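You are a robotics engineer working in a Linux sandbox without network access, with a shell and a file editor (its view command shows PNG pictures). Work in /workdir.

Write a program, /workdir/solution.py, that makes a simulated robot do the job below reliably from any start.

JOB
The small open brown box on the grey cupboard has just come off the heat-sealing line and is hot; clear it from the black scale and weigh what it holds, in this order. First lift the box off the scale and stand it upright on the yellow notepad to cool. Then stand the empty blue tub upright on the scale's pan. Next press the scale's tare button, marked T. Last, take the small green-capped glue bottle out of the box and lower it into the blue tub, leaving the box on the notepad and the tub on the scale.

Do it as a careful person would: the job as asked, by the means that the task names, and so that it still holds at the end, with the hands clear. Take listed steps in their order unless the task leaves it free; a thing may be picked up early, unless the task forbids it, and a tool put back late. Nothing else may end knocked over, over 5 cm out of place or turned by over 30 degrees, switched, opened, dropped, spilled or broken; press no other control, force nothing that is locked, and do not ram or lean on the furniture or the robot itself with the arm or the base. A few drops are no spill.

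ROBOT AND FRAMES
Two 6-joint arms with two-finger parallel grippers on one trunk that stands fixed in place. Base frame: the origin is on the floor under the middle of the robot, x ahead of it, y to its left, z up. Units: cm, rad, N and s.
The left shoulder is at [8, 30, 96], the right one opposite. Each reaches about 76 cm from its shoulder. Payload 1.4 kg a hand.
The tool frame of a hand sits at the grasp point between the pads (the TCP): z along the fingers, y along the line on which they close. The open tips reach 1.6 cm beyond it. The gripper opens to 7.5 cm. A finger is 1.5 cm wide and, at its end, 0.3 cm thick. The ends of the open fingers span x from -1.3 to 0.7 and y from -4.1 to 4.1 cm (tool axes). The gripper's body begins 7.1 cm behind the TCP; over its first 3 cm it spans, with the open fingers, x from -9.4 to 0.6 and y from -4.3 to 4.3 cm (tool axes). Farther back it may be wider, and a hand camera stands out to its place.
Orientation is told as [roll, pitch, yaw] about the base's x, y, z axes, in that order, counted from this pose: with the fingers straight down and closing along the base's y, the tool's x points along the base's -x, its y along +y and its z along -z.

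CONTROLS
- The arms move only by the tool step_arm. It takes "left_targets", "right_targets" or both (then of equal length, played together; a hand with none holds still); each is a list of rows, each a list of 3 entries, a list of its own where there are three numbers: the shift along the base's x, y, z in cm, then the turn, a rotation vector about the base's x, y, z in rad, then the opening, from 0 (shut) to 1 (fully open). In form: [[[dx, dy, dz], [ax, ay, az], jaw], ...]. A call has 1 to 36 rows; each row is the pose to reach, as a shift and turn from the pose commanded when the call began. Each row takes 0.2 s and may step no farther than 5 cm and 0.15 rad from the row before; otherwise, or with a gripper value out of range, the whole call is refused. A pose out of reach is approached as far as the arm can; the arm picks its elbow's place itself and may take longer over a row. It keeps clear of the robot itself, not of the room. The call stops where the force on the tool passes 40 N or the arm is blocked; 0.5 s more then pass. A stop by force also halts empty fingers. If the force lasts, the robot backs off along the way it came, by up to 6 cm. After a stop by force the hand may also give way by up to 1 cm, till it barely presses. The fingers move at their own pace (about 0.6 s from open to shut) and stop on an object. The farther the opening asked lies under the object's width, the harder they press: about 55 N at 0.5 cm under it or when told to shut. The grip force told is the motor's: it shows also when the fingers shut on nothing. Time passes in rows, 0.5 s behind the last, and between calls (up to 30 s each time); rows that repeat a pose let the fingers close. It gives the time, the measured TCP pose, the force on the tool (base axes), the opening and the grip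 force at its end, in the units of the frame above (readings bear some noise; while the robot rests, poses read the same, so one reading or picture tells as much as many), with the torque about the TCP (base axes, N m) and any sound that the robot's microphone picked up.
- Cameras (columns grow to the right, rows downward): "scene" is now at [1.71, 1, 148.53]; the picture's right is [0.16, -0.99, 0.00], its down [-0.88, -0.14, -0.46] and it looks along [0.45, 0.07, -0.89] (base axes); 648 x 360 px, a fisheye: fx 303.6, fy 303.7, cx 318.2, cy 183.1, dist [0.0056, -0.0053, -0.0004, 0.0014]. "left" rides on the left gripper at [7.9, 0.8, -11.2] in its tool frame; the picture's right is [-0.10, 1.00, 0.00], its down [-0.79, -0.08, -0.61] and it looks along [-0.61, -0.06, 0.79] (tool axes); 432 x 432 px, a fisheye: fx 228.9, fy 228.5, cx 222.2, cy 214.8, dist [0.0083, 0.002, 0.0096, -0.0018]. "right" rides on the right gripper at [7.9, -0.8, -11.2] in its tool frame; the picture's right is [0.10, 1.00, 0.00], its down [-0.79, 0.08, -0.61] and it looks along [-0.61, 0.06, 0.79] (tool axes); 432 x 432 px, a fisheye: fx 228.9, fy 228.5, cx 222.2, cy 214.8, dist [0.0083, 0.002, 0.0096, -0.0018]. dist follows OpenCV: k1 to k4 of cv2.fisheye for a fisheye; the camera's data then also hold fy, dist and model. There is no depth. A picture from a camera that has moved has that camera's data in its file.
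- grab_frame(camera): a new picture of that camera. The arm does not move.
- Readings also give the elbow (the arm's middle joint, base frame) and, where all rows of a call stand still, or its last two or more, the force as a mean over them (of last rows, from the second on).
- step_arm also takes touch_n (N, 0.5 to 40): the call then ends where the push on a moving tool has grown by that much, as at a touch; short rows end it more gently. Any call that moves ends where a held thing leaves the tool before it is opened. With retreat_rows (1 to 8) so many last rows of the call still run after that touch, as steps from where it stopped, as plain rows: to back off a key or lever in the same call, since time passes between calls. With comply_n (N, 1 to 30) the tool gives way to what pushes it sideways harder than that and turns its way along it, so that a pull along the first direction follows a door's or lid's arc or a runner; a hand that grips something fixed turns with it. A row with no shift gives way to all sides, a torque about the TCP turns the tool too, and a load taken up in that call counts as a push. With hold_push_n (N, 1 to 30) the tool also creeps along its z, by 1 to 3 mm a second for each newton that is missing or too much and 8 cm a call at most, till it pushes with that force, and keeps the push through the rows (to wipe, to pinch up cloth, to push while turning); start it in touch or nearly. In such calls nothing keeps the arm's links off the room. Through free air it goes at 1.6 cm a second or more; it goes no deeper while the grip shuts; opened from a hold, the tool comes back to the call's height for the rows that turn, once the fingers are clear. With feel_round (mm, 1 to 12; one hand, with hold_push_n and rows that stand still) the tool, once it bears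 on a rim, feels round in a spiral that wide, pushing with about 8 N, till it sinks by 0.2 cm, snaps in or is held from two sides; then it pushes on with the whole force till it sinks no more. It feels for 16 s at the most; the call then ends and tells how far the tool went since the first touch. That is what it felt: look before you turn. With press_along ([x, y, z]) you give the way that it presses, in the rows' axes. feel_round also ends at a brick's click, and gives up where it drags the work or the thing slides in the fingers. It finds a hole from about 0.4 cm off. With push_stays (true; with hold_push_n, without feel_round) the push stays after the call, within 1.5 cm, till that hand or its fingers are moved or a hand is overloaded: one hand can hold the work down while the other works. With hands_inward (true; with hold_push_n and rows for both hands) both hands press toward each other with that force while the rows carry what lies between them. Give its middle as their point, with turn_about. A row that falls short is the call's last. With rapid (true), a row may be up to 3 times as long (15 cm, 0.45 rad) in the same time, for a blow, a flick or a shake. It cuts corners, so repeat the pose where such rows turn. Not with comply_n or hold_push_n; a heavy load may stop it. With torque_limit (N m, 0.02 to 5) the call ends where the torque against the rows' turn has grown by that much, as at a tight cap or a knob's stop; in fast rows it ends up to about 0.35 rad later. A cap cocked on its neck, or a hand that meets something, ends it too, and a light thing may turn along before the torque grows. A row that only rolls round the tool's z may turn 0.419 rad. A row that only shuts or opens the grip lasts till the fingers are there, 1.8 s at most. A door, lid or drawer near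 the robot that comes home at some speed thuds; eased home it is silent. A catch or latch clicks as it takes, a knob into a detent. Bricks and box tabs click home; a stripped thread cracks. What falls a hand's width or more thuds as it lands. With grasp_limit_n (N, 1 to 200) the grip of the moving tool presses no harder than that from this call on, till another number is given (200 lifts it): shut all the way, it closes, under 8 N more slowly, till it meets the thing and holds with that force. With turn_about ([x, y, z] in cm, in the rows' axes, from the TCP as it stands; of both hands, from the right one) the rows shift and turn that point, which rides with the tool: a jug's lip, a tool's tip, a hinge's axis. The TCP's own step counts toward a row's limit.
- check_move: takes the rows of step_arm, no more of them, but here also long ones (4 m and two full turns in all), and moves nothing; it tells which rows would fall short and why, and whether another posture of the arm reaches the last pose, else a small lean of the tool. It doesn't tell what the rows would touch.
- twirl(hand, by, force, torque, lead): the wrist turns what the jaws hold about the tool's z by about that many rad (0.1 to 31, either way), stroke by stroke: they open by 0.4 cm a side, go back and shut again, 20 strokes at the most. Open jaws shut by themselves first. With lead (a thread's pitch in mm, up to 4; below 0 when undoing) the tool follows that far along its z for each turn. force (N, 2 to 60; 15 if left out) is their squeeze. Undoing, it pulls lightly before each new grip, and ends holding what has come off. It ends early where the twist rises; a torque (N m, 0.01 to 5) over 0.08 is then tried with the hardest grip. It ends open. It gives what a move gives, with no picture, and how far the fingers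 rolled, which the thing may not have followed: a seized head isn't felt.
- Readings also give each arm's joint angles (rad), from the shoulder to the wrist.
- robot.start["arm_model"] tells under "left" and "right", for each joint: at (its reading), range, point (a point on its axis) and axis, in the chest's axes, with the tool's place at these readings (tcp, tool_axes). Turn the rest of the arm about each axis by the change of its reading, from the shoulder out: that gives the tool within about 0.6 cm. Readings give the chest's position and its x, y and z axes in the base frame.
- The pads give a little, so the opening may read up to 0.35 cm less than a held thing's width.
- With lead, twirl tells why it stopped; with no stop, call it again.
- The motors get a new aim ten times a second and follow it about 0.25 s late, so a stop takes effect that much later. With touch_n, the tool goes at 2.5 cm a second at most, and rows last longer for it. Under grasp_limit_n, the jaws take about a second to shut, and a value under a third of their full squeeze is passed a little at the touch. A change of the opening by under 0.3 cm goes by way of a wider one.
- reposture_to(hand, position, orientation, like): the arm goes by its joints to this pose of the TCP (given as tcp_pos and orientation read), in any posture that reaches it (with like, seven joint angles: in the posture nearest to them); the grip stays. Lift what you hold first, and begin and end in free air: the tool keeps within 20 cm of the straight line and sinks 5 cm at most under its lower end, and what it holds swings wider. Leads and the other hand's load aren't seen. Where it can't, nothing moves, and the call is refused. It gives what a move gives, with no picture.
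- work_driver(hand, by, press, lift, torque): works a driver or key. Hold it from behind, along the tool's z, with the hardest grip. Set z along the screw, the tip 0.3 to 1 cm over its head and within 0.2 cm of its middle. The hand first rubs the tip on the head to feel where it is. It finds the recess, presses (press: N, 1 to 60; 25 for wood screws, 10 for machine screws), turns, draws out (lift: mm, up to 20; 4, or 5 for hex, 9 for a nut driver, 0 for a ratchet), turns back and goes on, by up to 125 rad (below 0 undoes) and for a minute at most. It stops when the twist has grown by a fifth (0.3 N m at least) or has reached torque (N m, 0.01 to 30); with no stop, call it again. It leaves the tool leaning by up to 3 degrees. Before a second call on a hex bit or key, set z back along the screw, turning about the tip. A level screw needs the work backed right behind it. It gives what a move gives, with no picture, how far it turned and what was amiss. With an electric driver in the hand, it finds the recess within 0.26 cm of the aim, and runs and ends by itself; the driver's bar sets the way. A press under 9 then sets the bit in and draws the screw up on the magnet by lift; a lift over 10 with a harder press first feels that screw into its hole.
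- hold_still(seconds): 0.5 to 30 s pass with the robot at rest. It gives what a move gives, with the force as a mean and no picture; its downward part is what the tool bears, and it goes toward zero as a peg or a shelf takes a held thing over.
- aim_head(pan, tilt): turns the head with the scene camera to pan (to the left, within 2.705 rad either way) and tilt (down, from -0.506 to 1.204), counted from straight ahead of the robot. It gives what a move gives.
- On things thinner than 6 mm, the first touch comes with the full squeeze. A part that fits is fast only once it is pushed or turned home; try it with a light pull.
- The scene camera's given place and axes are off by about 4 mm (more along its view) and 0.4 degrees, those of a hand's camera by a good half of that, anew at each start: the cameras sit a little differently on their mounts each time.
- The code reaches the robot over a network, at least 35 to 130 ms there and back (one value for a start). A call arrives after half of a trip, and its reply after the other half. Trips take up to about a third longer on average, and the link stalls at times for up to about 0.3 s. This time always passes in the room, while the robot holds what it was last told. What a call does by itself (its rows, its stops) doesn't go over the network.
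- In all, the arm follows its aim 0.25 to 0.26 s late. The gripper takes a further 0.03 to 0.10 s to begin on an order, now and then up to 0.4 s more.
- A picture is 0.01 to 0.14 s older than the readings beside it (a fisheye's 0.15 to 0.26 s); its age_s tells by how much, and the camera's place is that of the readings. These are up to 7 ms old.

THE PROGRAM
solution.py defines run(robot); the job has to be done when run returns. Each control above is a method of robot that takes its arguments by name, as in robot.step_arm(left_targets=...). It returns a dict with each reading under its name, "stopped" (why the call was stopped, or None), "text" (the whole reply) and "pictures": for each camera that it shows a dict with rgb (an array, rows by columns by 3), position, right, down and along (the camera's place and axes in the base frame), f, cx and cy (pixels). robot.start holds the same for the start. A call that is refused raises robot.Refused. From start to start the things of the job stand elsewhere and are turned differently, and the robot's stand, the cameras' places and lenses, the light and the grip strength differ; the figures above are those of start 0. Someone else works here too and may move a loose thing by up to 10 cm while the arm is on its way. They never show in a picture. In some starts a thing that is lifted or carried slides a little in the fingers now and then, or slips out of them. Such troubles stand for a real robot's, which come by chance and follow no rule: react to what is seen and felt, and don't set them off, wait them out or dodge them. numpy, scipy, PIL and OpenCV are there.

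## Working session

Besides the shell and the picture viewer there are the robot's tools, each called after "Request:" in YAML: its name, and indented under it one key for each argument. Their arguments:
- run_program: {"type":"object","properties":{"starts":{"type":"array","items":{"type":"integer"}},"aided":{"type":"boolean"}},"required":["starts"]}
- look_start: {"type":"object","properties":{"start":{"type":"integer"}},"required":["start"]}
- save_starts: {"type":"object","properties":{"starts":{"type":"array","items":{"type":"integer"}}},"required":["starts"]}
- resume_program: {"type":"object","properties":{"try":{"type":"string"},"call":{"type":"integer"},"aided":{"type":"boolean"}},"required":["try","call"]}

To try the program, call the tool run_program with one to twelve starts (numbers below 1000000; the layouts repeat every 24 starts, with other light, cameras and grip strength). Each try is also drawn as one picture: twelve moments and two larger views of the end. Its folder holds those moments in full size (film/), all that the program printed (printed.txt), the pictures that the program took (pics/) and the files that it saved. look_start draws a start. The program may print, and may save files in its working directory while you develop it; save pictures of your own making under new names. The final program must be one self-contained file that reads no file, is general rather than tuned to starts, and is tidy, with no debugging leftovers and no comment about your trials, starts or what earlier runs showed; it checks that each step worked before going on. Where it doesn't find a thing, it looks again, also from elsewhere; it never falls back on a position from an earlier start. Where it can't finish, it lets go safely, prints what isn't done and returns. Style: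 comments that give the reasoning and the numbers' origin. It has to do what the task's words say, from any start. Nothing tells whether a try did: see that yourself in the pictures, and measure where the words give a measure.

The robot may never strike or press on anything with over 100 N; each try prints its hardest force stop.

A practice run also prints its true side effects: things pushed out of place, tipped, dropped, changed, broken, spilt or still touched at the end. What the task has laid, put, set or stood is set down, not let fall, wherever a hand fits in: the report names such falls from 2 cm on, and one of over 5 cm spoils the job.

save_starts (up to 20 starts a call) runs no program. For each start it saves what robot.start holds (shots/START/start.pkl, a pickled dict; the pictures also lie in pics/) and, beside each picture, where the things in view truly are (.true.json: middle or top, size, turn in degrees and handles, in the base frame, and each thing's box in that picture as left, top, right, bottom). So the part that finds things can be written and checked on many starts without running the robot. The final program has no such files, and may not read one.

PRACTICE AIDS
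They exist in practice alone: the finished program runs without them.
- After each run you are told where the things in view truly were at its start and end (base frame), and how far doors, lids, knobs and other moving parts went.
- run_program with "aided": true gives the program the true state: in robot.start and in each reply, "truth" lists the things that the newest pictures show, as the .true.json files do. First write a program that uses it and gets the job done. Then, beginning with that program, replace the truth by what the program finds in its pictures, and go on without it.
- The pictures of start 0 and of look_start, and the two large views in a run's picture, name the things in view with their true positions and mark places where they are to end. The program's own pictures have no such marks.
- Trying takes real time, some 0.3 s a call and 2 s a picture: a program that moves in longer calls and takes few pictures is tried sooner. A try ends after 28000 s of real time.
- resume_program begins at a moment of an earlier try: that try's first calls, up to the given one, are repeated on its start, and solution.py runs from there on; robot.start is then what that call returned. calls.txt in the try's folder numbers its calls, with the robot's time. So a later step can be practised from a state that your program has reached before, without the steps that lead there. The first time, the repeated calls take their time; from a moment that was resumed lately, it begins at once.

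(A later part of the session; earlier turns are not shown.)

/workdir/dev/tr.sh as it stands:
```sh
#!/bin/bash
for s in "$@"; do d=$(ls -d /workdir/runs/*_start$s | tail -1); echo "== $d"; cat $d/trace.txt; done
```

```bash
cd /workdir; dev/tr.sh 4 5 0
```

```text
== /workdir/runs/011_start4
#5 - pad[106:99](1.0 -0.4 0.0) box[60:93](0.9 -0.0 -0.0) tub[54:100](1.0 0.2 0.0)
mount [ 0.563  0.202 -0.573 -0.001  0.     0.   ]
#10 l dh1.0/3.3 lag[-0.1  0.   0.1]
mount [ 0.071 -0.036  0.215  0.     0.001  0.   ]
#16 r dh0.3/3.7 lag[-0.2 -0.1 -0. ]
#19 -
#24 r dh0.3/2.6 pad[0:0,87:66](1.3 -2.2 0.0) lag[-0.1 -0.2  0.3]
PLAN box right > [ 64.5 -36.5  82.8] gap 2.9 pitch 56 yaw -2 grip [-1.5 -4.  10.4] span 45.1/46.4 price 2.7
#28 r dh0.4/0.7 pad[0:0,57:100](0.3 -0.8 0.0) box[13:69,172:98](-0.2 -0.1 0.0) lag[-0.4  0.1  0.3] off[-3.49  0.71  5.18]/1
#33 r dh0.2/0.2 box[25:96,114:96](-0.2 -0.3 0.0) lag[-0.3  0.   0.7] off[-1.79  0.16  4.24]/2
#45 r dh0.1/0.1 box[26:96,139:94](-0.1 -0.2 0.0) lag[-0.1  0.2  0.8] off[-0.13 -0.1  -0.14]/1
#51 r dh0.1/0.2 box[35:100,176:100](-0.1 -0.2 0.0 tilt1) lag[-0.4 -0.1 -0.8] off[-0.08  0.02 -0.35]/1 HELD z85.71 lean1.0 gap0.21
#56 r dh0.0/0.4 box[5:0,169:100](-0.5 -1.2 -0.7 tilt2) bot?[0:0,0:0](-0.3 -1.3 -0.7 tilt2) lag[-0.1  0.4 -0.1] off[-0.15 -0.03 -0.36]/0 HELD z85.52 lean0.4 gap0.21
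#61 r dh0.1/0.3 box[0:0,183:98](-0.5 -1.1 -0.7 tilt2) bot?[0:0,0:0](-0.3 -1.3 -0.7 tilt2) lag[-0.1  0.4 -0.7] off[-0.14 -0.02 -0.33]/1 HELD z83.59 lean1.6 gap0.21
   lower 0.13 lag -1.07
   lower -0.08 lag -0.89
   lower -0.33 lag -0.75
   lower -0.45 lag -0.51
   lower -0.49 lag -0.19
   lower -0.53 lag 0.14
#71 r dh0.7/1.1 box[0:0,158:98](-0.3 -0.9 -0.0 tilt2) bot?[0:0,0:0](-0.1 -1.1 0.0 tilt2) lag[0.  0.1 0. ] off[-0.1  -0.03 -0.32]/1 HELD z82.99 lean1.2 gap0.21
#80 - box[47:100](-0.2 -0.2 -0.0)
#85 l dh0.3/1.1 box[46:100,0:0](-0.2 -0.2 -0.0) lag[-0.1  0.2  0.5] off[-11.01  58.12   5.41]/46
PLAN tub left > [65.8 -4.  83.8] gap 3.8 pitch 64 yaw -16 grip [-6.1 -0.5  8.2] span 47.7/47.5 price 5.0
#89 l dh0.1/0.8 tub[13:100,213:96](-0.0 -0.0 0.0) lag[0.  0.3 0.9] off[-2.74  0.57  4.73]/1
#95 l dh0.1/0.8 tub[0:0,180:93](0.1 -0.1 0.0) lag[0.1 0.1 0.7] off[-1.73  0.15  2.71]/2
#102 l dh0.1/0.4 tub[0:0,271:86](0.0 -0.0 0.0) lag[-0.   0.3  0.5] off[ 0.16  0.03 -0.16]/1
#111 l dh0.0/0.2 tub[0:0,255:86](0.1 0.1 0.1 tilt2) lag[-0.5  0.1 -0.4] off[ 0.28 -0.13 -0.22]/2 HELD z84.11 lean0.8 gap0.27
#115 l dh0.3/1.2 tub[0:0,264:85](-0.1 -0.2 0.1 tilt3) lag[-0.3  0.5 -0.7] off[ 0.22 -0.1  -0.13]/2 HELD z85.23 lean4.2 gap0.27
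#120 l dh0.1/0.2 tub[0:0,261:85](-0.1 -0.2 0.1 tilt3) lag[-0.4  0.5 -1.7] off[ 0.13 -0.14 -0.14]/2 HELD z84.57 lean3.5 gap0.27
   lower 0.35 lag -1.86
   lower 0.27 lag -1.54
   lower 0.17 lag -1.26
   lower 0.14 lag -0.90
   lower 0.11 lag -0.55
   lower 0.09 lag -0.19
   lower 0.10 lag 0.22
   lower 0.12 lag 0.63
   lower 0.19 lag 1.08
   lower 0.24 lag 1.51
#134 l dh0.2/0.2 sca![23:95,49:8](-0.0 -0.1 0.0) tub[0:0,208:89](-0.1 -0.4 0.1 tilt3) lag[ 0. -0.  0.] off[ 0.07 -0.17 -0.09]/2 HELD z84.07 lean1.1 gap0.27
#142 - tub[60:98](-0.2 -0.1 0.2)
#147 r dh0.8/1.6 tub[31:100,139:98](-0.2 -0.0 0.1) lag[-0.  -0.2  0.4] off[-2.85  3.5   6.66]/93
PLAN tub right > [64.5 -9.  83.8] gap 3.8 pitch 53 yaw 34 grip [-0.5  3.5  6.8] span 46.5/44.3 price 1.4
#151 r dh0.2/0.4 tub[29:96,186:91](-0.2 -0.0 0.1) lag[-0.2 -0.4  0.2] off[-3.28 -0.39  5.45]/1
#156 r dh0.0/0.4 tub[16:100,196:87](-0.1 -0.0 0.1) lag[-0.2 -0.2  0.2] off[-2.15 -0.09  3.8 ]/2
#163 r dh0.0/0.2 tub[0:0,224:93](-0.2 0.0 0.1) lag[-0.1 -0.3  0.5] off[ 0.23 -0.1  -0.01]/1
#173 r dh0.0/0.1 tub[0:0,258:84](-0.6 0.2 -0.0 tilt2) lag[-0.4 -0.2 -1. ] off[ 0.4  -0.11  0.21]/4 HELD z85.65 lean2.3 gap0.27
#177 r dh0.1/0.3 tub[0:0,259:77](-0.4 -0.0 -0.1 tilt2) lag[-0.4 -0.2 -2. ] off[ 0.19 -0.    0.28]/2 HELD z84.85 lean3.4 gap0.27
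#182 r dh0.1/0.3 tub[0:0,259:77](-0.3 -0.1 -0.1 tilt1) lag[-0.4 -0.1 -1.4] off[ 0.22 -0.01  0.32]/2 HELD z85.33 lean2.4 gap0.27
   lower 0.48 lag -1.42
   lower 0.17 lag -1.33
   lower -0.06 lag -1.17
   lower -0.01 lag -0.72
   lower -0.02 lag -0.34
   lower 0.08 lag 0.15
   lower 0.09 lag 0.55
   lower 0.10 lag 0.95
   lower 0.23 lag 1.46
   lower 0.24 lag 1.86
#196 r dh0.1/0.1 tub[0:0,219:90](-0.2 -0.0 0.2 tilt4) lag[-0.1  0.   0.1] off[ 0.2  -0.03  0.05]/3 HELD z84.42 lean5.0 gap0.27
#205 - tub[59:100](0.1 -0.1 0.0)
#210 r dh0.4/0.4 tub[18:100,147:98](-0.2 -0.1 0.0) lag[-0.1 -0.2  0.3] off[-6.94 -0.47  8.79]/6
PLAN tub right > [64.2 -8.9 83.8] gap 3.8 pitch 60 yaw 17 grip [0.5 3.5 6.8] span 43.3/41.6 price 1.3
#214 r dh0.6/0.5 tub[0:0,165:96](0.0 0.0 0.1) lag[ 0.1 -0.1  0.8] off[-3.48 -0.21  5.72]/1
#219 r dh0.1/0.1 tub[0:0,187:95](0.1 0.0 0.1) lag[-0.1 -0.1  0.5] off[-2.38  0.02  4.2 ]/1
#227 r dh0.2/0.2 tub[0:0,253:81](0.0 0.1 0.0) lag[-0.2  0.1  0.5] off[0.34 0.06 0.24]/1
Setback: the right hand is held up
real 652 s, own 24 s
== /workdir/runs/011_start5
#5 - box[39:92](-0.4 -0.9 -0.0) tub[56:100](0.0 -0.9 -0.0)
mount [-0.108 -0.116  0.063  0.    -0.     0.   ]
#10 l dh0.9/2.0 lag[-0.2 -0.  -0. ]
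mount [ 0.014 -0.079 -0.219 -0.001 -0.     0.001]
#16 r dh1.8/4.3 lag[-0.1 -0.1  0.2]
#19 -
#24 l dh0.4/1.2 lag[-0.   0.1  0.3]
PLAN box left > [ 58.  -12.6  82.8] gap 2.9 pitch 60 yaw -0 grip [-1.5  4.  10.8] span 40.9/46.2 price 6.9
#28 l dh0.4/0.6 box[7:71,177:97](0.1 0.1 0.0) lag[ 0.  -0.1 -0.5] off[-2.88 -0.48  3.9 ]/1
#33 l dh0.0/0.2 box[8:87,174:77](-0.1 0.2 0.0) lag[-0.3 -0.1  0.2] off[-1.99 -0.15  3.66]/1
#40 l dh0.0/0.1 box[8:100,136:97](-0.2 0.4 0.0) lag[-0.4 -0.   0.1] off[ 0.19 -0.1  -0.15]/2
#50 l dh0.1/0.3 box[18:94,153:100](0.0 0.1 0.0 tilt2) lag[-0.4 -0.  -1.5] off[-0.19 -0.03 -0.41]/0 HELD z86.03 lean2.1 gap0.20
#54 l dh0.4/0.8 box[20:90,152:99](0.1 0.1 0.1 tilt1) lag[-0.2  0.3 -0.1] off[-0.21 -0.03 -0.37]/0 HELD z85.85 lean0.8 gap0.20
#59 l dh0.2/0.3 box[20:100,171:98](0.1 0.3 -0.0 tilt1) lag[-0.2  0.3  0.2] off[-0.13 -0.08 -0.36]/1 HELD z83.38 lean0.9 gap0.20
   lower 0.56 lag 0.22
   lower 0.18 lag 0.23
   lower 0.04 lag 0.47
   lower 0.04 lag 0.85
   lower 0.11 lag 1.29
   lower 0.13 lag 1.69
#69 l dh0.1/0.4 pad[52:98,67:98](0.7 0.1 0.0) box[6:100,139:97](0.1 0.4 0.0 tilt1) lag[0.  0.1 0.1] off[-0.09 -0.16 -0.32]/1 HELD z82.94 lean1.3 gap0.20
#78 - pad[105:93](0.7 0.1 0.0) box[41:100](-0.1 0.2 -0.0)
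#83 l dh0.5/1.2 pad[105:94,0:0](0.7 0.1 0.0) box[41:100,0:0](-0.1 0.2 -0.0) lag[-0.2  0.1  0.3] off[11.88 44.12  3.74]/45
PLAN tub left > [64.6 12.6 83.8] gap 3.8 pitch 48 yaw 13 grip [-6.   0.5  6.8] span 47.1/45.3 price 5.6
#87 l dh0.3/0.3 pad[104:95,0:0](0.7 0.1 0.0) tub[36:100,202:99](0.1 -0.1 -0.0) lag[-0.2 -0.1  0.3] off[-2.72 -0.9   5.96]/1
#92 l dh0.1/0.2 pad[104:95,0:0](0.7 0.1 0.0) tub[36:100,212:96](0.1 -0.1 -0.0) lag[-0.2 -0.2  0.3] off[-1.71 -0.35  4.11]/1
#99 l dh0.1/0.2 pad[105:95,0:0](0.7 0.1 0.0) tub[35:100,191:93](0.1 -0.2 -0.0) lag[-0.2 -0.1  0.6] off[-0.02  0.13  0.12]/0
#105 l dh0.0/0.2 pad[105:96,0:0](0.7 0.1 0.0) tub[38:94,190:96](0.2 -0.2 0.0 tilt2) lag[-0.5 -0.1 -0.5] off[-0.13  0.23  0.12]/1 HELD z84.23 lean1.6 gap0.24
Setback: the left hand is held up
real 327 s, own 12 s
== /workdir/runs/011_start0
#5 -
mount [-0.335 -0.124  0.249 -0.    -0.     0.001]
#10 l dh0.9/2.6 lag[ 0.   0.1 -0.1]
mount [ 0.401 -0.155  0.096  0.001  0.001 -0.   ]
#16 r dh1.2/3.9 lag[ 0.  -0.   0.4]
#19 -
#24 l dh0.5/1.7 lag[0.1 0.1 0.3]
PLAN box left > [ 60.7 -17.   82.8] gap 2.9 pitch 68 yaw -0 grip [-1.5 -4.  11.6] span 39.2/48.2 price 9.4
#28 l dh0.7/0.4 box[0:0,147:98](0.0 -0.4 0.0) lag[0.1 0.  0.7] off[-2.51 -0.03  3.86]/1
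#34 l dh0.2/0.3 box[0:0,163:98](0.1 -0.5 0.0) lag[-0.1 -0.1  0.3] off[-1.62 -0.24  2.69]/1
#44 l dh0.2/0.3 box[0:0,211:99](0.2 -0.3 0.0) lag[ 0.1 -0.1  0.6] off[ 0.   -0.01 -0.02]/1
#51 l dh0.2/0.3 box[0:0,210:97](0.2 -0.4 0.1 tilt2) lag[-0.2  0.  -1.8] off[ 0.09  0.04 -0.05]/1 HELD z85.66 lean1.9 gap0.20
#56 l dh0.5/1.2 box[35:0,211:99](-1.4 -2.0 0.3 tilt2) bot?[0:0,0:0](-1.5 -1.9 0.4 tilt2) lag[ 0.   0.3 -0.2] off[-0.    0.05 -0.04]/0 HELD z86.34 lean1.9 gap0.20
#61 l dh0.2/0.5 box[34:2,211:99](-1.2 -1.9 0.6 tilt1) bot?[0:0,0:0](-1.3 -1.8 0.6 tilt1) lag[-0.2  0.1  0.2] off[-0.03  0.07 -0.03]/0 HELD z83.89 lean0.6 gap0.20
   lower 0.69 lag 0.31
   lower 0.63 lag 0.62
   lower 0.56 lag 0.90
   lower 0.58 lag 1.30
   lower 0.59 lag 1.68
   lower 0.66 lag 2.11
   lower 0.65 lag 2.49
#72 l dh0.7/0.4 box[32:43,211:98](-0.8 -1.7 1.3 tilt1) bot?[0:0,0:0](-1.0 -1.6 1.3 tilt1) lag[-0.1 -0.   0.1] off[-0.05  0.05 -0.05]/0 HELD z84.22 lean2.0 gap0.20
#80 - box[50:100](-0.1 -0.2 -0.0)
#85 l dh0.6/0.7 box[50:100,0:0](-0.1 -0.1 -0.0) lag[-0.1  0.1  0.6] off[13.36 55.28  4.28]/73
PLAN tub left > [65.8 18.3 83.8] gap 3.8 pitch 64 yaw 2 grip [ 6.1 -0.5  8.2] span 49.3/38.8 price 9.0
#89 l dh0.4/0.2 tub[36:97,170:92](0.0 0.1 0.0) lag[-0.2  0.3  0.2] off[-2.86  0.22  3.73]/0
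#94 l dh0.1/0.3 tub[34:97,183:98](-0.0 0.2 0.0) lag[-0.1  0.1  0.6] off[-1.41 -0.37  2.55]/0
#101 l dh0.1/0.4 tub[30:96,154:92](0.0 0.2 0.0) lag[-0.   0.1  0.6] off[0.01 0.13 0.02]/1
#107 l dh0.1/0.0 tub[31:100,164:87](0.1 0.2 0.0 tilt2) lag[-0.4  0.1 -0.8] off[-0.15  0.25 -0.05]/2 HELD z84.13 lean1.9 gap0.26
#113 l dh0.2/0.4 sca[6:83,49:61](-0.3 0.1 0.0) tub[35:100,155:98](-0.1 -0.1 -0.0 tilt2) lag[-0.6  0.3 -0.9] off[0.02 0.17 0.04]/2 HELD z86.96 lean1.7 gap0.26
#118 l dh0.1/0.1 tub[38:100,149:90](-0.1 -0.1 -0.1 tilt2) lag[-0.6  0.1 -0.6] off[0.09 0.13 0.07]/2 HELD z84.95 lean1.8 gap0.26
   lower 0.32 lag -0.58
   lower 0.16 lag -0.35
   lower 0.09 lag -0.02
   lower 0.06 lag 0.34
   lower -0.00 lag 0.66
   lower -0.09 lag 0.95
   lower -0.07 lag 1.35
   lower -0.04 lag 1.76
#131 l dh0.1/0.3 sca[0:0,76:63](-0.2 0.2 0.0) tub[35:100,127:98](-0.0 -0.2 -0.0 tilt1) lag[ 0.1 -0.1  0.1] off[ 0.04  0.26 -0.  ]/2 HELD z83.89 lean2.0 gap0.26
#139 - tub[55:98](-0.0 -0.0 -0.0)
#144 l dh1.2/0.6 tub[0:0,69:92](-0.0 -0.4 0.0) lag[0.1 0.3 0.2] off[-12.73 -13.54   2.23]/40
#148 l dh0.1/0.4 tub[0:0,44:100](0.2 -0.3 0.0) lag[-0.1  0.   0.4] off[-10.43 -14.21  -3.61]/41
#157 l dh0.1/0.2 tub[0:0,39:97](0.3 -0.2 0.0) lag[ 0.7 -0.4  0.1] off[ -9.99 -13.72  -6.2 ]/40
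   press [ 0.10167784 -0.04564587 -0.04748261] 0.6443942195090386
#161 l dh0.1/0.1 tub[0:0,41:100](0.3 -0.2 0.0) lag[ 0.7 -0.4  0.6] off[ -9.79 -13.62  -6.31]/40
   press [ 0.12349014 -0.0552075  -0.03367851] 1.3043942195090352
#165 l dh0.0/0.1 tub[0:0,41:95](0.4 -0.2 0.0) lag[ 0.7 -0.4  1.3] off[ -9.75 -13.69  -6.33]/40
   press [ 0.12208168 -0.06169726 -0.08189775] 1.94439421950905
#169 l dh0.1/0.1 tub[0:0,40:100](0.5 -0.2 0.0) lag[ 0.7 -0.4  1.9] off[ -9.62 -13.68  -6.35]/40
   press [ 0.11435498 -0.08665599 -0.07860467] 2.5943942195090415
#173 l dh0.1/0.1 tub[0:0,41:100](0.7 -0.1 0.0) lag[ 0.7 -0.4  2.6] off[ -9.71 -13.78  -6.33]/40
   press [ 0.12043751 -0.01788522 -0.05489768] 3.2543942195090523
#177 l dh0.0/0.1 tub[0:0,41:97](0.7 -0.1 0.0) lag[ 0.7 -0.4  3.3] off[ -9.51 -13.71  -6.34]/40
   press [ 0.13960455 -0.05570913 -0.06936716] 3.904394219509058
#181 l dh0.0/0.1 tub[0:0,39:100](0.8 -0.1 0.0) lag[ 0.7 -0.4  3.9] off[ -9.62 -13.8   -6.35]/40
#187 l dh0.2/0.5 tub[0:0,59:100](0.7 -0.3 0.0) lag[ 0.4 -0.  -0.6] off[-12.75 -13.92  -0.41]/42
#190 - tub[55:100](0.0 -0.1 -0.0)
#195 r dh0.6/2.0 tub[55:100,53:100](-0.0 -0.0 0.0) lag[-0.  -0.4  0.2] off[-30.22 -33.67   8.9 ]/32
PLAN bottle right > [60.  -3.1 82. ] gap 5.0 pitch 44 yaw 24 grip [0.  0.2 9.9] span 44.8/46.4 price 5.6
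#199 r dh0.1/0.4 bot[6:100,23:95](0.1 -0.3 0.1) lag[-0.1 -0.3  0.4] off[-2.27  0.17  6.  ]/0
#204 r dh0.1/0.1 bot[0:0,18:88](0.1 -0.3 0.1) lag[-0.1 -0.1  0.7] off[-1.74  0.12  4.39]/1
#216 r dh0.2/0.2 bot?[0:0,0:0](0.1 -0.3 0.1) lag[-0.1 -0.1 -0.4] off[0.16 0.04 0.01]/0
#224 r dh0.2/0.2 bot[0:0,28:89](0.0 -0.4 0.3 tilt4) lag[ 0.1  0.1 -1.1] off[0.13 0.   0.3 ]/1 HELD z96.18 lean4.2 gap2.53
#230 r dh0.5/0.7 bot[0:0,29:86](-0.0 -0.3 0.2 tilt1) lag[-0.1 -0.2  0.4] off[ 0.23 -0.    0.29]/2 HELD z84.37 lean1.5 gap2.53
#235 r dh0.0/0.2 bot[0:0,29:86](-0.1 -0.2 0.2 tilt1) lag[-0.  -0.3  0.4] off[ 0.3  -0.    0.23]/2 HELD z83.01 lean0.7 gap2.53
   lower 0.56 lag 0.39
   lower 0.56 lag 0.79
   lower 0.12 lag 0.75
   lower 0.10 lag 1.13
   lower 0.12 lag 1.53
#244 r dh0.2/0.2 bot[0:0,29:89](-0.2 -0.3 0.1 tilt1) lag[ 0.1 -0.1  0.1] off[0.27 0.03 0.27]/2 HELD z82.14 lean2.9 gap2.55
#254 - bot[15:100]
#259 l dh0.8/0.2 bot[4:100,39:92](-0.1 -0.4 0.1) lag[-0.1  0.1  0.4] off[-8.61  0.34  7.93]/120
PLAN bottle left > [67.2 17.8 84.2] gap 5.0 pitch 60 yaw -30 grip [-0.1  0.  10. ] span 43.5/42.5 price 0.0
#263 l dh0.5/0.3 bot[0:0,39:92](0.1 -0.4 0.1) lag[-0.   0.1  0.5] off[-2.88  0.14  4.42]/0
#270 l dh0.1/0.3 bot[0:0,64:93](0.1 -0.3 0.1) lag[-0.3  0.3  0.1] off[-0.65  0.05  0.77]/1
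#274 l dh0.1/0.1 sca?[0:0,12:50](-2.2 0.3 0.0) bot[0:0,66:95](0.2 -0.3 0.1) lag[-0.3  0.2  0.3] off[-0.04  0.07  0.17]/0
#281 l dh0.2/0.6 bot[0:0,35:88](0.1 -0.3 -0.0 tilt1) lag[-0.2  0.2 -1.6] off[-0.05  0.1   0.22]/0 HELD z83.79 lean1.7 gap2.52
#287 l dh0.7/0.7 bot[0:0,35:91](0.3 -0.1 0.1 tilt1) lag[-0.3 -0.2  0.1] off[-0.09  0.06  0.2 ]/1 HELD z95.67 lean0.7 gap2.52
#295 l dh0.2/0.1 bot[0:0,40:72](0.4 0.0 0.1) lag[-0.2 -0.2  0.6] off[-0.12 -0.29  0.23]/2 HELD z85.17 lean1.5 gap2.52
   lower 0.49 lag 0.47
   lower 0.05 lag 0.44
   lower 0.04 lag 0.81
   lower 0.08 lag 1.23
   lower 0.07 lag 1.61
#304 l dh0.3/0.7 bot![0:0,30:43](0.4 0.1 0.0 tilt3) lag[0.1 0.1 0.1] off[-0.14 -0.29  0.22]/2 HELD z84.25 lean2.9 gap2.52
#312 - bot[14:100](0.0 -0.0 0.0)
real 821 s, own 29 s
```

```bash
cd /workdir && wc -l src/* && cat src/a_geom.py src/b_things.py
```

```text
  135 src/a_geom.py
   86 src/b_things.py
  174 src/c_vision.py
  105 src/d_arm.py
  290 src/e_plan.py
   38 src/explore1.py
  188 src/f_eyes.py
  339 src/g_job.py
  103 src/z_dev.py
 1458 total
import itertools
from collections import namedtuple

import cv2
import numpy as np
from scipy.spatial import ConvexHull
from scipy.spatial.transform import Rotation

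rad = np.radians
UP = np.array([0.0, 0.0, 1.0])


# ------------------------------------------------------------------ geometry

def pose(place=(0, 0, 0), axes=np.eye(3)):
    """4 x 4 pose(s) from place(s) and rotation matrices."""
    place, axes = np.asarray(place, float), np.asarray(axes, float)
    out = np.zeros(np.broadcast_shapes(place.shape[:-1], axes.shape[:-2]) + (4, 4))
    out[..., :3, :3], out[..., :3, 3], out[..., 3, 3] = axes, place, 1.0
    return out


def turn(vector):
    vector = np.asarray(vector, float)
    return Rotation.from_rotvec(vector.reshape(-1, 3)).as_matrix().reshape(vector.shape + (3,))


def turn_of(axes):
    return Rotation.from_matrix(axes).as_rotvec()


def standing(x, y, z, yaw=0.0):
    """Pose(s) of an upright thing."""
    x, y, z, yaw = np.broadcast_arrays(x, y, z, yaw)
    return pose(np.stack([x, y, z], -1), turn(yaw[..., None] * UP))


def put(at, points):
    """Points of a thing's own frame as they lie with the thing at the pose(s)."""
    return points @ np.swapaxes(at[..., :3, :3], -1, -2) + at[..., None, :3, 3]


def shifted(at, by):
    out = at.copy()
    out[..., :3, 3] += by
    return out


def nudged(at, change):
    """The pose shifted by change[:3] and turned about its own origin by change[3:]."""
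    return pose(at[:3, 3] + change[:3], turn(change[3:]) @ at[:3, :3])


def change_between(old, new):
    return np.r_[new[:3, 3] - old[:3, 3], turn_of(new[:3, :3] @ old[:3, :3].T)]


def yaw_of(at):
    return np.arctan2(at[..., 1, 0], at[..., 0, 0])


def lean_of(at):
    return np.arccos(np.clip(at[2, 2], -1, 1))


def unit(v):
    return v / np.maximum(np.linalg.norm(v, axis=-1, keepdims=True), 1e-9)


inv, norm = np.linalg.inv, np.linalg.norm


def ring(length, width, corner, z, middle=(0, 0)):
    """Outline of a level rectangle with rounded corners."""
    points = []
    for quarter, (sx, sy) in enumerate([(1, 1), (-1, 1), (-1, -1), (1, -1)]):
        for a in (quarter + np.linspace(0, 1, 6 if corner else 1)) * np.pi / 2:
            points.append([middle[0] + sx * (length / 2 - corner) + corner * np.cos(a),
                           middle[1] + sy * (width / 2 - corner) + corner * np.sin(a), z])
    return np.unique(np.round(points, 6), axis=0)


def disc(diameter, z, middle=(0, 0)):
    return ring(diameter, diameter, diameter / 2, z, middle)


def block(x, y, z):
    return np.array([[a, b, c] for a in x for b in y for c in z], float)


class Solid:
    """The convex hull of some points: for outlines, hiding and clearances."""

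    def __init__(self, *points):
        hull = ConvexHull(np.vstack(points))
        self.corners = hull.points[hull.vertices]
        self.faces = hull.equations
        self.planes = np.unique(np.round(self.faces, 5), axis=0)
        edges = [(i, j, np.delete(hull.simplices[i], k))
                 for i, near in enumerate(hull.neighbors) for k, j in enumerate(near) if i < j]
        self.sides = np.array([e[:2] for e in edges])
        self.ends = hull.points[np.array([e[2] for e in edges])]

    def gap(self, points):
        """Distance from the solid (a little short off its edges), negative inside."""
        return (points @ self.planes[:, :3].T + self.planes[:, 3]).max(-1)

    def crossings(self, eye, points, margin=0.0):
        """For the lines from the eye to the points: at what share each enters and leaves each plane."""
        start = self.planes[:, :3] @ eye + self.planes[:, 3] - margin
        rate = (points - eye) @ self.planes[:, :3].T
        cut = -start / np.where(np.abs(rate) < 1e-9, 1e-9, rate)
        return np.where(rate < 0, cut, 0), np.where(rate >= 0, cut, 1)

    def hides(self, eye, points, margin):
        """Which lines of sight from the eye to the points cross the solid grown by margin."""
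        enter, leave = self.crossings(eye, points, margin)
        return (enter.max(1) < np.minimum(leave.min(1), 1)) & (self.gap(eye) > margin)

    def normals_seen(self, eye, points):
        return self.planes[self.crossings(eye, points)[0].argmax(1), :3]

    def outline(self, eye, step):
        """Points of the silhouette, step rad apart as the eye sees them, and their outward ways."""
        facing = self.faces[:, :3] @ eye + self.faces[:, 3] > 0
        a, b = np.swapaxes(self.ends[facing[self.sides[:, 0]] != facing[self.sides[:, 1]]], 0, 1)
        if not len(a):
            return np.zeros((0, 3)), np.zeros((0, 3))
        out = unit(np.cross(a - eye, b - eye))
        out *= np.sign(((a - self.corners.mean(0)) * out).sum(1))[:, None]
        arcs = norm(unit(a - eye) - unit(b - eye), axis=1)
        marks = np.arange(step / 2, arcs.sum(), step)
        edge = np.searchsorted(np.cumsum(arcs), marks)
        share = ((np.cumsum(arcs)[edge] - marks) / arcs[edge])[:, None]
        return a[edge] * share + b[edge] * (1 - share), out[edge]


# ------------------------------------------------------------------ the things
# Shapes in cm, measured on the things themselves. Each frame sits in the middle of the
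# thing's foot, with x along its long side.

TABLE = 82.0                                # the cupboard's top above the floor
# Open containers: rim (length, width), foot, height, corner radius, wall and floor thickness.
Container = namedtuple("Container", "rim foot height corner wall floor pinch")
BOX = Container(np.array([13.0, 8.2]), np.array([13.0, 8.2]), 12.2, 0.0, 0.3, 0.3, 2.9)
TUB = Container(np.array([12.9, 7.7]), np.array([11.25, 6.42]), 8.8, 1.0, 0.5, 0.4, 3.8)
CONTAINERS = {"box": BOX, "tub": TUB}
PAD_SIZE = (29.7, 21.0, 0.8)
SCALE_SIZE = (22.0, 17.0, 1.8)              # x leads from the display to the pan
PAN_MIDDLE, PAN_SIZE = 1.8, (14.0, 14.6)
BUTTON = np.array([-8.6, -5.5, 2.1])        # top of the T key
DISPLAY = np.array([-8.7, 0.0, 1.9])
DISPLAY_SIZE = (2.5, 6.05)
BOTTLE_HEIGHT, BOTTLE_WIDTH, CAP_HEIGHT, CAP_WIDTH = 11.0, 3.2, 2.2, 2.7

SHAPES = {
    "box": Solid(ring(*BOX.foot, 0, 0), ring(*BOX.rim, 0, BOX.height)),
    "tub": Solid(ring(10.35, 5.5, 0.3, 0), ring(*TUB.foot + 0.1, 0.8, 0.5),
                 ring(*TUB.rim, TUB.corner, TUB.height)),
    "pad": Solid(ring(*PAD_SIZE[:2], 0, 0), ring(*PAD_SIZE[:2], 0, PAD_SIZE[2])),
    "scale": Solid(ring(*SCALE_SIZE[:2], 2.0, 1.4), ring(*SCALE_SIZE[:2], 2.0, SCALE_SIZE[2])),
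    "display": Solid(*(ring(*DISPLAY_SIZE, 0, DISPLAY[2] - d, DISPLAY) for d in (0, 0.02))),
    "bottle": Solid(disc(BOTTLE_WIDTH, 0), disc(BOTTLE_WIDTH, BOTTLE_HEIGHT - CAP_HEIGHT - 0.6),
                    disc(CAP_WIDTH, BOTTLE_HEIGHT)),
    "cap": Solid(disc(CAP_WIDTH, BOTTLE_HEIGHT - CAP_HEIGHT), disc(CAP_WIDTH, BOTTLE_HEIGHT)),
}


def walls_of(c):
    rims = [block([-l / 2, l / 2], [-w / 2, w / 2], [z]) for (l, w), z in ((c.foot, 0), (c.rim, c.height))]
    return [Solid(*(rim[[a, b]] * shrink for rim in rims for shrink in (1, [0.96, 0.96, 1])))
            for a, b in ((0, 1), (1, 3), (3, 2), (2, 0))]


TIPS = {"left tip": 1, "right tip": -1}
SHAPES.update({name: Solid(np.vstack([block([0.7], [0, 0.24], [1.42]), block([-0.5], [0, 0.24], [1.5]),
                                      block([0.7, -3.15], [0, 0.89], [-2])]) * [1, side, 1]) for name, side in TIPS.items()})
SCREENS = {name: walls_of(CONTAINERS[name]) if name in CONTAINERS else [solid] for name, solid in SHAPES.items()}


def outside(points, size, corner=0.0):
    """Level distance of points from a rounded rectangle about the origin, negative inside."""
    over = np.abs(points[..., :2]) - (np.asarray(size) / 2 - corner)
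    return norm(np.maximum(over, 0), axis=-1) + np.minimum(over.max(-1), 0) - corner


def gap_to(name, points):
    """Distance of points, given in a thing's frame, from the thing; containers are hollow."""
    z = points[..., 2]
    if name in CONTAINERS:
        c = CONTAINERS[name]
        size = c.foot + (c.rim - c.foot) * np.clip(z / c.height, 0, 1)[..., None]
        aside = outside(points, size, c.corner)
        aside = np.where(z < c.floor - 0.2, aside, np.abs(aside + c.wall / 2) - c.wall / 2)
        above = np.maximum(z - c.height, -z)
    elif name == "bottle":
        width = np.where(z > BOTTLE_HEIGHT - CAP_HEIGHT, CAP_WIDTH, BOTTLE_WIDTH)
        aside, above = norm(points[..., :2], axis=-1) - width / 2, np.maximum(z - BOTTLE_HEIGHT, -z)
    else:
        size = PAD_SIZE if name == "pad" else SCALE_SIZE
        aside, above = outside(points, size[:2]), z - size[2]
    return np.hypot(np.maximum(aside, 0), np.maximum(above, 0)) + np.minimum(np.maximum(aside, above), 0)


def along_edges(corners, edges, step):
    return np.vstack([np.linspace(corners[a], corners[b], int(norm(corners[a] - corners[b]) / step) + 2)
                      for a, b in edges])


def skin(name):
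    """Points all over a thing that can be carried, to test where it fits."""
    if name == "bottle":
        return np.vstack([disc(BOTTLE_WIDTH, z)[::2] for z in np.arange(0, BOTTLE_HEIGHT + 0.1, 1.0)])
    c = CONTAINERS[name]
    loops = [block([-l / 2, l / 2], [-w / 2, w / 2], [z])
             for z in np.linspace(0, c.height, 5) for l, w in [c.foot + (c.rim - c.foot) * z / c.height]]
    return np.vstack([along_edges(loop, [(0, 1), (1, 3), (3, 2), (2, 0)], 1.5) for loop in loops])


SKINS = {name: skin(name) for name in ("box", "tub", "bottle")}
FEET = {name: points[points[:, 2] == 0] for name, points in SKINS.items()}
```

```bash
cd /workdir && cat src/c_vision.py src/d_arm.py
```

```text
# ------------------------------------------------------------------ seeing

class Body:
    """A pose that pictures may correct, counted from a parent body if it has one."""

    def __init__(self, at, spread=(0,) * 6, parent=None):
        self.at, self.prior, self.parent = at, at, parent
        self.spread = np.array(spread, float)

    def world(self):
        return self.parent.world() @ self.at if self.parent else self.at


class View:
    """One fisheye picture, split into the things' colours."""

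    def __init__(self, picture, body):
        self.picture, self.body = picture, body
        self.rgb = picture["rgb"].astype(np.float32)
        self.height, self.width = self.rgb.shape[:2]

    def pixels(self, points):
        at = self.body.world()
        local = (points - at[:3, 3]) @ at[:3, :3]
        off = np.maximum(np.hypot(local[..., 0], local[..., 1]), 1e-9)
        angle = np.arctan2(off, local[..., 2])
        scale = angle * self.stretch(np.minimum(angle, 1.3)) / off
        p = self.picture
        return np.stack([p["cx"] + p["f"] * scale * local[..., 0],
                         p["cy"] + p["fy"] * scale * local[..., 1]], -1)

    def stretch(self, angle):
        return 1 + sum(k * angle ** (2 * i + 2) for i, k in enumerate(self.picture["dist"]))

    def rays(self, pixels):
        p = self.picture
        flat = (np.asarray(pixels, float) - [p["cx"], p["cy"]]) / [p["f"], p["fy"]]
        size = norm(flat, axis=-1, keepdims=True)
        angle = size / self.stretch(size / self.stretch(size))
        local = np.concatenate([unit(flat) * np.sin(angle), np.cos(angle)], -1)
        return local @ self.body.world()[:3, :3].T

    def eye(self):
        return self.body.world()[:3, 3]

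    def on_level(self, pixels, z):
        """Where the pixels' rays meet the height z."""
        rays = self.rays(pixels)
        return self.eye() + rays * (z - self.eye()[2]) / np.minimum(rays[..., 2:], -1e-3)

    def shows(self, pixels, border=3):
        """Inside the frame and the lens's circle, which ends about 1.08 rad off the axis."""
        p = self.picture
        inside = (pixels >= border).all(-1) & (pixels < np.array([self.width, self.height]) - border).all(-1)
        return inside & (norm(pixels - [p["cx"], p["cy"]], axis=-1) < 1.04 * p["f"] - border)

    @staticmethod
    def sample(image, pixels):
        maps = pixels.astype(np.float32)
        return cv2.remap(image, maps if maps.ndim == 3 else maps[None], None, cv2.INTER_LINEAR)[
            slice(None) if maps.ndim == 3 else 0]

    def split_colours(self, grey):
        """Colours are told as multiples of the cupboard's grey, which takes out light and cast."""
        spots = self.pixels(block(np.arange(54, 88, 1.0), np.arange(-35, 50, 1.0), [TABLE]))
        seen = self.sample(self.rgb, spots)[self.shows(spots)]
        seen = seen[(seen.min(1) > 0.62 * seen.max(1)) & (seen.min(1) > 45) & (seen[:, 2] > 0.85 * seen[:, 0])]
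        self.grey = np.median(seen, 0) if len(seen) > 60 else grey
        r, g, b = np.moveaxis(cv2.GaussianBlur(self.rgb, (0, 0), 0.6) / self.grey, -1, 0)
        yellow = (b < 0.8 * g) & (g > 0.85 * r) & (g < 1.15 * r) & (r > 0.45)
        red = (g < 0.5 * r) & (b < 0.55 * r) & (r > 0.4) & (b > 0.7 * g)
        brown = (b < 0.62 * r - 0.01) & (g < 0.88 * r) & (g > 0.5 * r) & (b < 0.85 * g) & ~yellow
        masks = {
            "box": brown,
            "tub": (b > 1.6 * g + 0.04) & (b > 1.6 * r + 0.04),
            "pad": yellow | red,
            "cap": (g > 1.45 * r + 0.03) & (g > 1.15 * b),
            "scale": (np.maximum(np.maximum(r, g), b) < 0.62) & (b > 0.55 * r) & (b < 1.6 * g + 0.04),
            "display": (g > 0.95) & (g > 0.98 * r) & (g > 1.03 * b) & (b > 0.7 * g),
        }
        self.masks = {name: mask.astype(np.float32) for name, mask in masks.items()}
        solid = cv2.erode(self.masks["box"] + self.masks["tub"], np.ones((4, 4)))
        self.masks["cover"] = cv2.dilate(solid, np.ones((8, 8)))


def outline_in(view, name, body, screens, margin):
    """The unhidden outline: points of the body's frame, their pixels and outward ways there."""
    at, eye = body.world(), view.eye()
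    solid, own_eye, pixel = SHAPES[name], put(inv(at), eye[None])[0], 1 / view.picture["f"]
    points, out = solid.outline(own_eye, 2.5 * pixel)
    if not len(points):
        return points, points[:, :2], points[:, :2]
    world = put(at, points)
    pixels = view.pixels(world)
    ways = unit(view.pixels(world + 0.02 * out @ at[:3, :3].T) - pixels)
    keep = view.shows(pixels)
    if name == "scale":                     # its near edges melt into the shadow under the plate
        keep &= out[:, 2] > -0.1
    if name in ("scale", "pad"):            # a container may stand on them before it is found
        keep &= view.sample(view.masks["cover"], pixels) == 0
    if name in TIPS:                        # a fingertip's shape is cut off toward the hand
        keep &= points[:, 2] > -1.5
    else:
        # A face seen at under 13 degrees mirrors the room and loses its colour; an opening doesn't.
        sight = points - own_eye
        normals = solid.normals_seen(own_eye, points - 1.5 * pixel * norm(sight, axis=1)[:, None] * out)
        keep &= (-(normals * unit(sight)).sum(1) > 0.22) | ((normals[:, 2] > 0.9) & (name in CONTAINERS))
    for other, screen, vague in screens:
        if screen is not body and keep.any():
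            local = put(inv(screen.world()), np.vstack([eye, world[keep]]))
            keep[keep] = ~other.hides(local[0], local[1:], margin + vague * (view.body.parent is None))
    return points[keep], pixels[keep], ways[keep]


def find_edges(view, name, pixels, ways, reach):
    """How far along each way the thing's colour ends (px), and whether it does within reach."""
    steps = np.arange(-reach - 5, reach + 5.01, 0.5)
    line = pixels[:, None] + ways[:, None] * steps[None, :, None]
    total = np.cumsum(view.sample(view.masks[name], line), 1)
    drop = (2 * total[:, 9:-10] - total[:, 3:-16] - total[:, 15:-4]) / 6
    drop *= view.shows(line[:, 9:-10], 2)
    best = 9 + np.argmax(drop - 0.3 * np.abs(steps[9:-10]) / reach, 1)
    rows = np.arange(len(pixels))[:, None]
    found = drop[rows[:, 0], best - 9] > 0.55
    # The colour mask is blurred; the edge itself lies where the colour changes fastest.
    colours = view.sample(view.rgb, line)[rows, best[:, None] + np.arange(-6, 8)]
    contrast = colours[:, :3].mean(1) - colours[:, -3:].mean(1)
    slope = np.maximum(-np.diff((colours * contrast[:, None]).sum(2), axis=1), 0)[:, 2:-2] ** 2 + 1e-6
    return steps[best] + 0.25 + (slope * np.arange(-2, 2.1, 0.5)).sum(1) / slope.sum(1), found


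def fit(sights, bodies, screens, reaches=(12, 9, 6, 4, 3, 3)):
    """Moves the bodies, within their spreads, until the outlines lie on the pictures' edges.

    sights lists (view, shape name, body). Returns for each sight the number of outline points in
    view and the share of them that lie on an edge.
    """
    free = [(body, k) for body in bodies for k in range(6) if body.spread[k]]
    spreads = np.array([body.spread[k] for body, k in free])
    for reach in reaches:
        matches, scores = [], []
        for view, name, body in sights:
            points, pixels, ways = outline_in(view, name, body, screens, 0.15 + 0.03 * reach)
            if len(points) < 4:
                scores.append((0, 0.0))
                continue
            offsets, found = find_edges(view, name, pixels, ways, reach)
            scores.append((len(points), np.mean(found & (np.abs(offsets) < 1.5))))
            matches.append((view, body, points[found], (pixels + ways * offsets[:, None])[found], ways[found]))

        def misses():
            return np.concatenate([np.zeros(0)] + [
                ((view.pixels(put(body.world(), points)) - edges) * ways).sum(1)
                for view, body, points, edges, ways in matches])

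        for _ in range(2):
            now, slopes = misses(), []
            for body, k in free:
                kept, body.at = body.at, nudged(body.at, 1e-4 * np.eye(6)[k])
                slopes.append((misses() - now) / 1e-4)
                body.at = kept
            slopes = np.array(slopes).T * spreads
            # Neighbouring points share their errors, so each counts as if 1.5 px uncertain.
            weights = 1 / (1 + (now / (0.3 * reach)) ** 2) ** 2 / 1.5 ** 2
            strayed = np.array([change_between(body.prior, body.at)[k] for body, k in free]) / spreads
            steps = spreads * np.linalg.solve(slopes.T @ (slopes * weights[:, None]) + np.eye(len(free)),
                                              -slopes.T @ (weights * now) - strayed)
            for body in bodies:
                change = np.zeros(6)
                change[[k for b, k in free if b is body]] = [s for s, (b, k) in zip(steps, free) if b is body]
                body.at = nudged(body.at, change)
    return scores


# ------------------------------------------------------------------ the arms
# Lengths from robot.start["arm_model"]: the arm swings about x = 6, y = +-30, and its shoulder lies
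# 2 cm farther out at z = 96. The wrist's three axes: pitch, 7.4 cm on a sideways bend, and roll.

UPPER_ARM, FOREARM, FOREARM_SET = 26.4, 25.22, 0.24
WRIST_DROP, WRIST_IN_TOOL = 7.4, np.array([-4.4, 0.0, -16.63])
SPAN_PLANNED, SPAN_MOST = 50.6, 51.3        # shoulder to wrist; the straight arm has 51.6
FULL_GAP = 7.5
STRAIGHT_DOWN = np.diag([-1.0, 1.0, -1.0])

# A finger is a wedge with a straight lower edge (tool x = 0.7), here with its inner face at y = 0.
FINGER = np.vstack([block([0.7, -0.7], [0, 0.3], [1.5]), block([0.7, -7.0], [0, 2.4], [-5.4]),
                    block([0.7, -9.4], [0, 2.4], [-7.1])])
FINGERTIP = np.array([0.5, 0, 1.55])       # lowest point of the shut fingers when they lean
FINGER_POINTS = along_edges(FINGER, [(0, 2)] + [(k, k + 4) for k in range(8)], 0.4)
PALM = block([0.7, -9.4], [-5, 5], [-7.1, -10])
MOTOR = block([-1.2, -7.6], [-3.2, 3.2], [-10, -20])
CAMERA = block([5.8, 8.8], [-2, 2], [-10, -13])
BODY_POINTS = np.vstack([along_edges(part, [(a, a ^ bit) for a in range(8) for bit in (1, 2, 4) if a & bit], 1.5)
                         for part in (PALM, MOTOR, CAMERA)] + [np.linspace([-2, 0, -11.5], [6, 0, -11.5], 8)])
HAND_SOLIDS = [Solid(PALM), Solid(MOTOR), Solid(block([-2, 9], [-1.5, 1.5], [-10, -13]))]
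FINGER_SOLIDS = {side: Solid(FINGER * [1, side, 1]) for side in (1, -1)}


def hand_points(gap):
    finger = FINGER_POINTS + [0, gap / 2, 0]
    return np.vstack([finger, finger * [1, -1, 1], BODY_POINTS])


def leaning(pitch, yaw):
    """Tool axes with level jaws, the fingers raised by pitch from straight down toward yaw."""
    pitch, yaw = np.broadcast_arrays(pitch, yaw)
    return turn(yaw[..., None] * UP) @ turn(pitch[..., None] * [0, -1.0, 0]) @ STRAIGHT_DOWN


def between(a, b, share):
    return nudged(a, share * change_between(a, b))


def dense(path, step=1.0):
    """The poses on the straight ways through path, at most step cm or step / 15 rad apart."""
    out = [path[0]]
    for a, b in zip(path, path[1:]):
        change = change_between(a, b)
        count = int(max(norm(change[:3]), 15 * norm(change[3:])) / step) + 1
        out += [between(a, b, (k + 1) / count) for k in range(count)]
    return np.array(out)


class Arm:
    """One arm. Poses are true ones: the motors' reading times the error that the camera found."""

    def __init__(self, name):
        self.name, self.side = name, 1 if name == "left" else -1
        self.error, self.doubt, self.mount = np.eye(4), np.array(HAND_UNKNOWN), np.eye(4)
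        self.read, self.gap, self.jaw = np.eye(4), FULL_GAP, FULL_GAP
        self.elbow, self.aimed = np.zeros(3), np.eye(4)

    def note(self, reply):
        axes = Rotation.from_euler("xyz", reply[self.name + "_orientation"]).as_matrix()
        self.read = pose(reply[self.name + "_tcp_pos"], axes @ STRAIGHT_DOWN)
        self.gap = reply[self.name + "_finger_gap"]
        self.elbow = np.array(reply[self.name + "_elbow"])

    def at(self):
        return self.read @ self.error

    def posture(self, tools):
        """For tool poses: the span, the wrist's place and its pitch, bend and roll angles."""
        tools = tools @ inv(self.error)
        x, z = tools[..., :3, 0], tools[..., :3, 2]
        wrist = tools[..., :3, 3] + tools[..., :3, :3] @ WRIST_IN_TOOL
        level = (wrist - [6.0, 30.0 * self.side, 0]) * [1, 1, 0]
        out = unit(level)
        pitch = np.arctan2((z * out).sum(-1), -z[..., 2])
        bend = np.arcsin(np.clip(np.cross(out, z)[..., 2], -1, 1))
        sin, cos = np.sin(pitch)[..., None], np.cos(pitch)[..., None]
        unrolled = -cos * out - sin * UP
        roll = np.arctan2((np.cross(unrolled, x) * z).sum(-1), (unrolled * x).sum(-1))
        joint = wrist - WRIST_DROP * (sin * out - cos * UP)
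        far, high = norm(level, axis=-1) - 2 - WRIST_DROP * sin[..., 0], joint[..., 2] - 96
        span = np.hypot(far, high)
        under = np.arccos(np.clip((span ** 2 + FOREARM ** 2 - UPPER_ARM ** 2) / (2 * span * FOREARM), -1, 1))
        forearm = np.arctan2(high, far) - under
        return span, joint, np.pi / 2 - pitch + forearm - FOREARM_SET, bend, roll

    def strain(self, tools, longest=SPAN_PLANNED):
        """A price for tool poses: it grows as the arm straightens, and is endless out of reach."""
        span, _, flex, bend, roll = self.posture(tools)
        # The wrist's joints end at 1.54, 1.54 and 2.06 rad.
        fine = (span < longest) & (span > 14) & (np.abs(flex) < 1.45) & (np.abs(bend) < 1.25) & (np.abs(roll) < 1.95)
        return np.where(fine, 2 * (np.maximum(span - 47, 0) / 3.6) ** 2 + 0.4 * bend ** 2, np.inf)

    def screens(self, hand):
        """The parts of this arm that can hide things, with the hand at the given body."""
        joint = self.posture(self.at())[1]
        wrist = put(self.at(), WRIST_IN_TOOL[None])[0]
        stout, still = block(*[[-3.8, 3.8]] * 3), Body(np.eye(4))
        links = [([8, 30 * self.side, 96], self.elbow), (self.elbow, joint), (joint, wrist)]
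        return ([(Solid(stout + a, stout + b), still, 1.5) for a, b in links]
                + [(solid, hand, 1.5) for solid in HAND_SOLIDS]
                + [(solid, Body(pose([0, side * self.gap / 2, 0]), parent=hand), 0.5)
                   for side, solid in FINGER_SOLIDS.items()])
```

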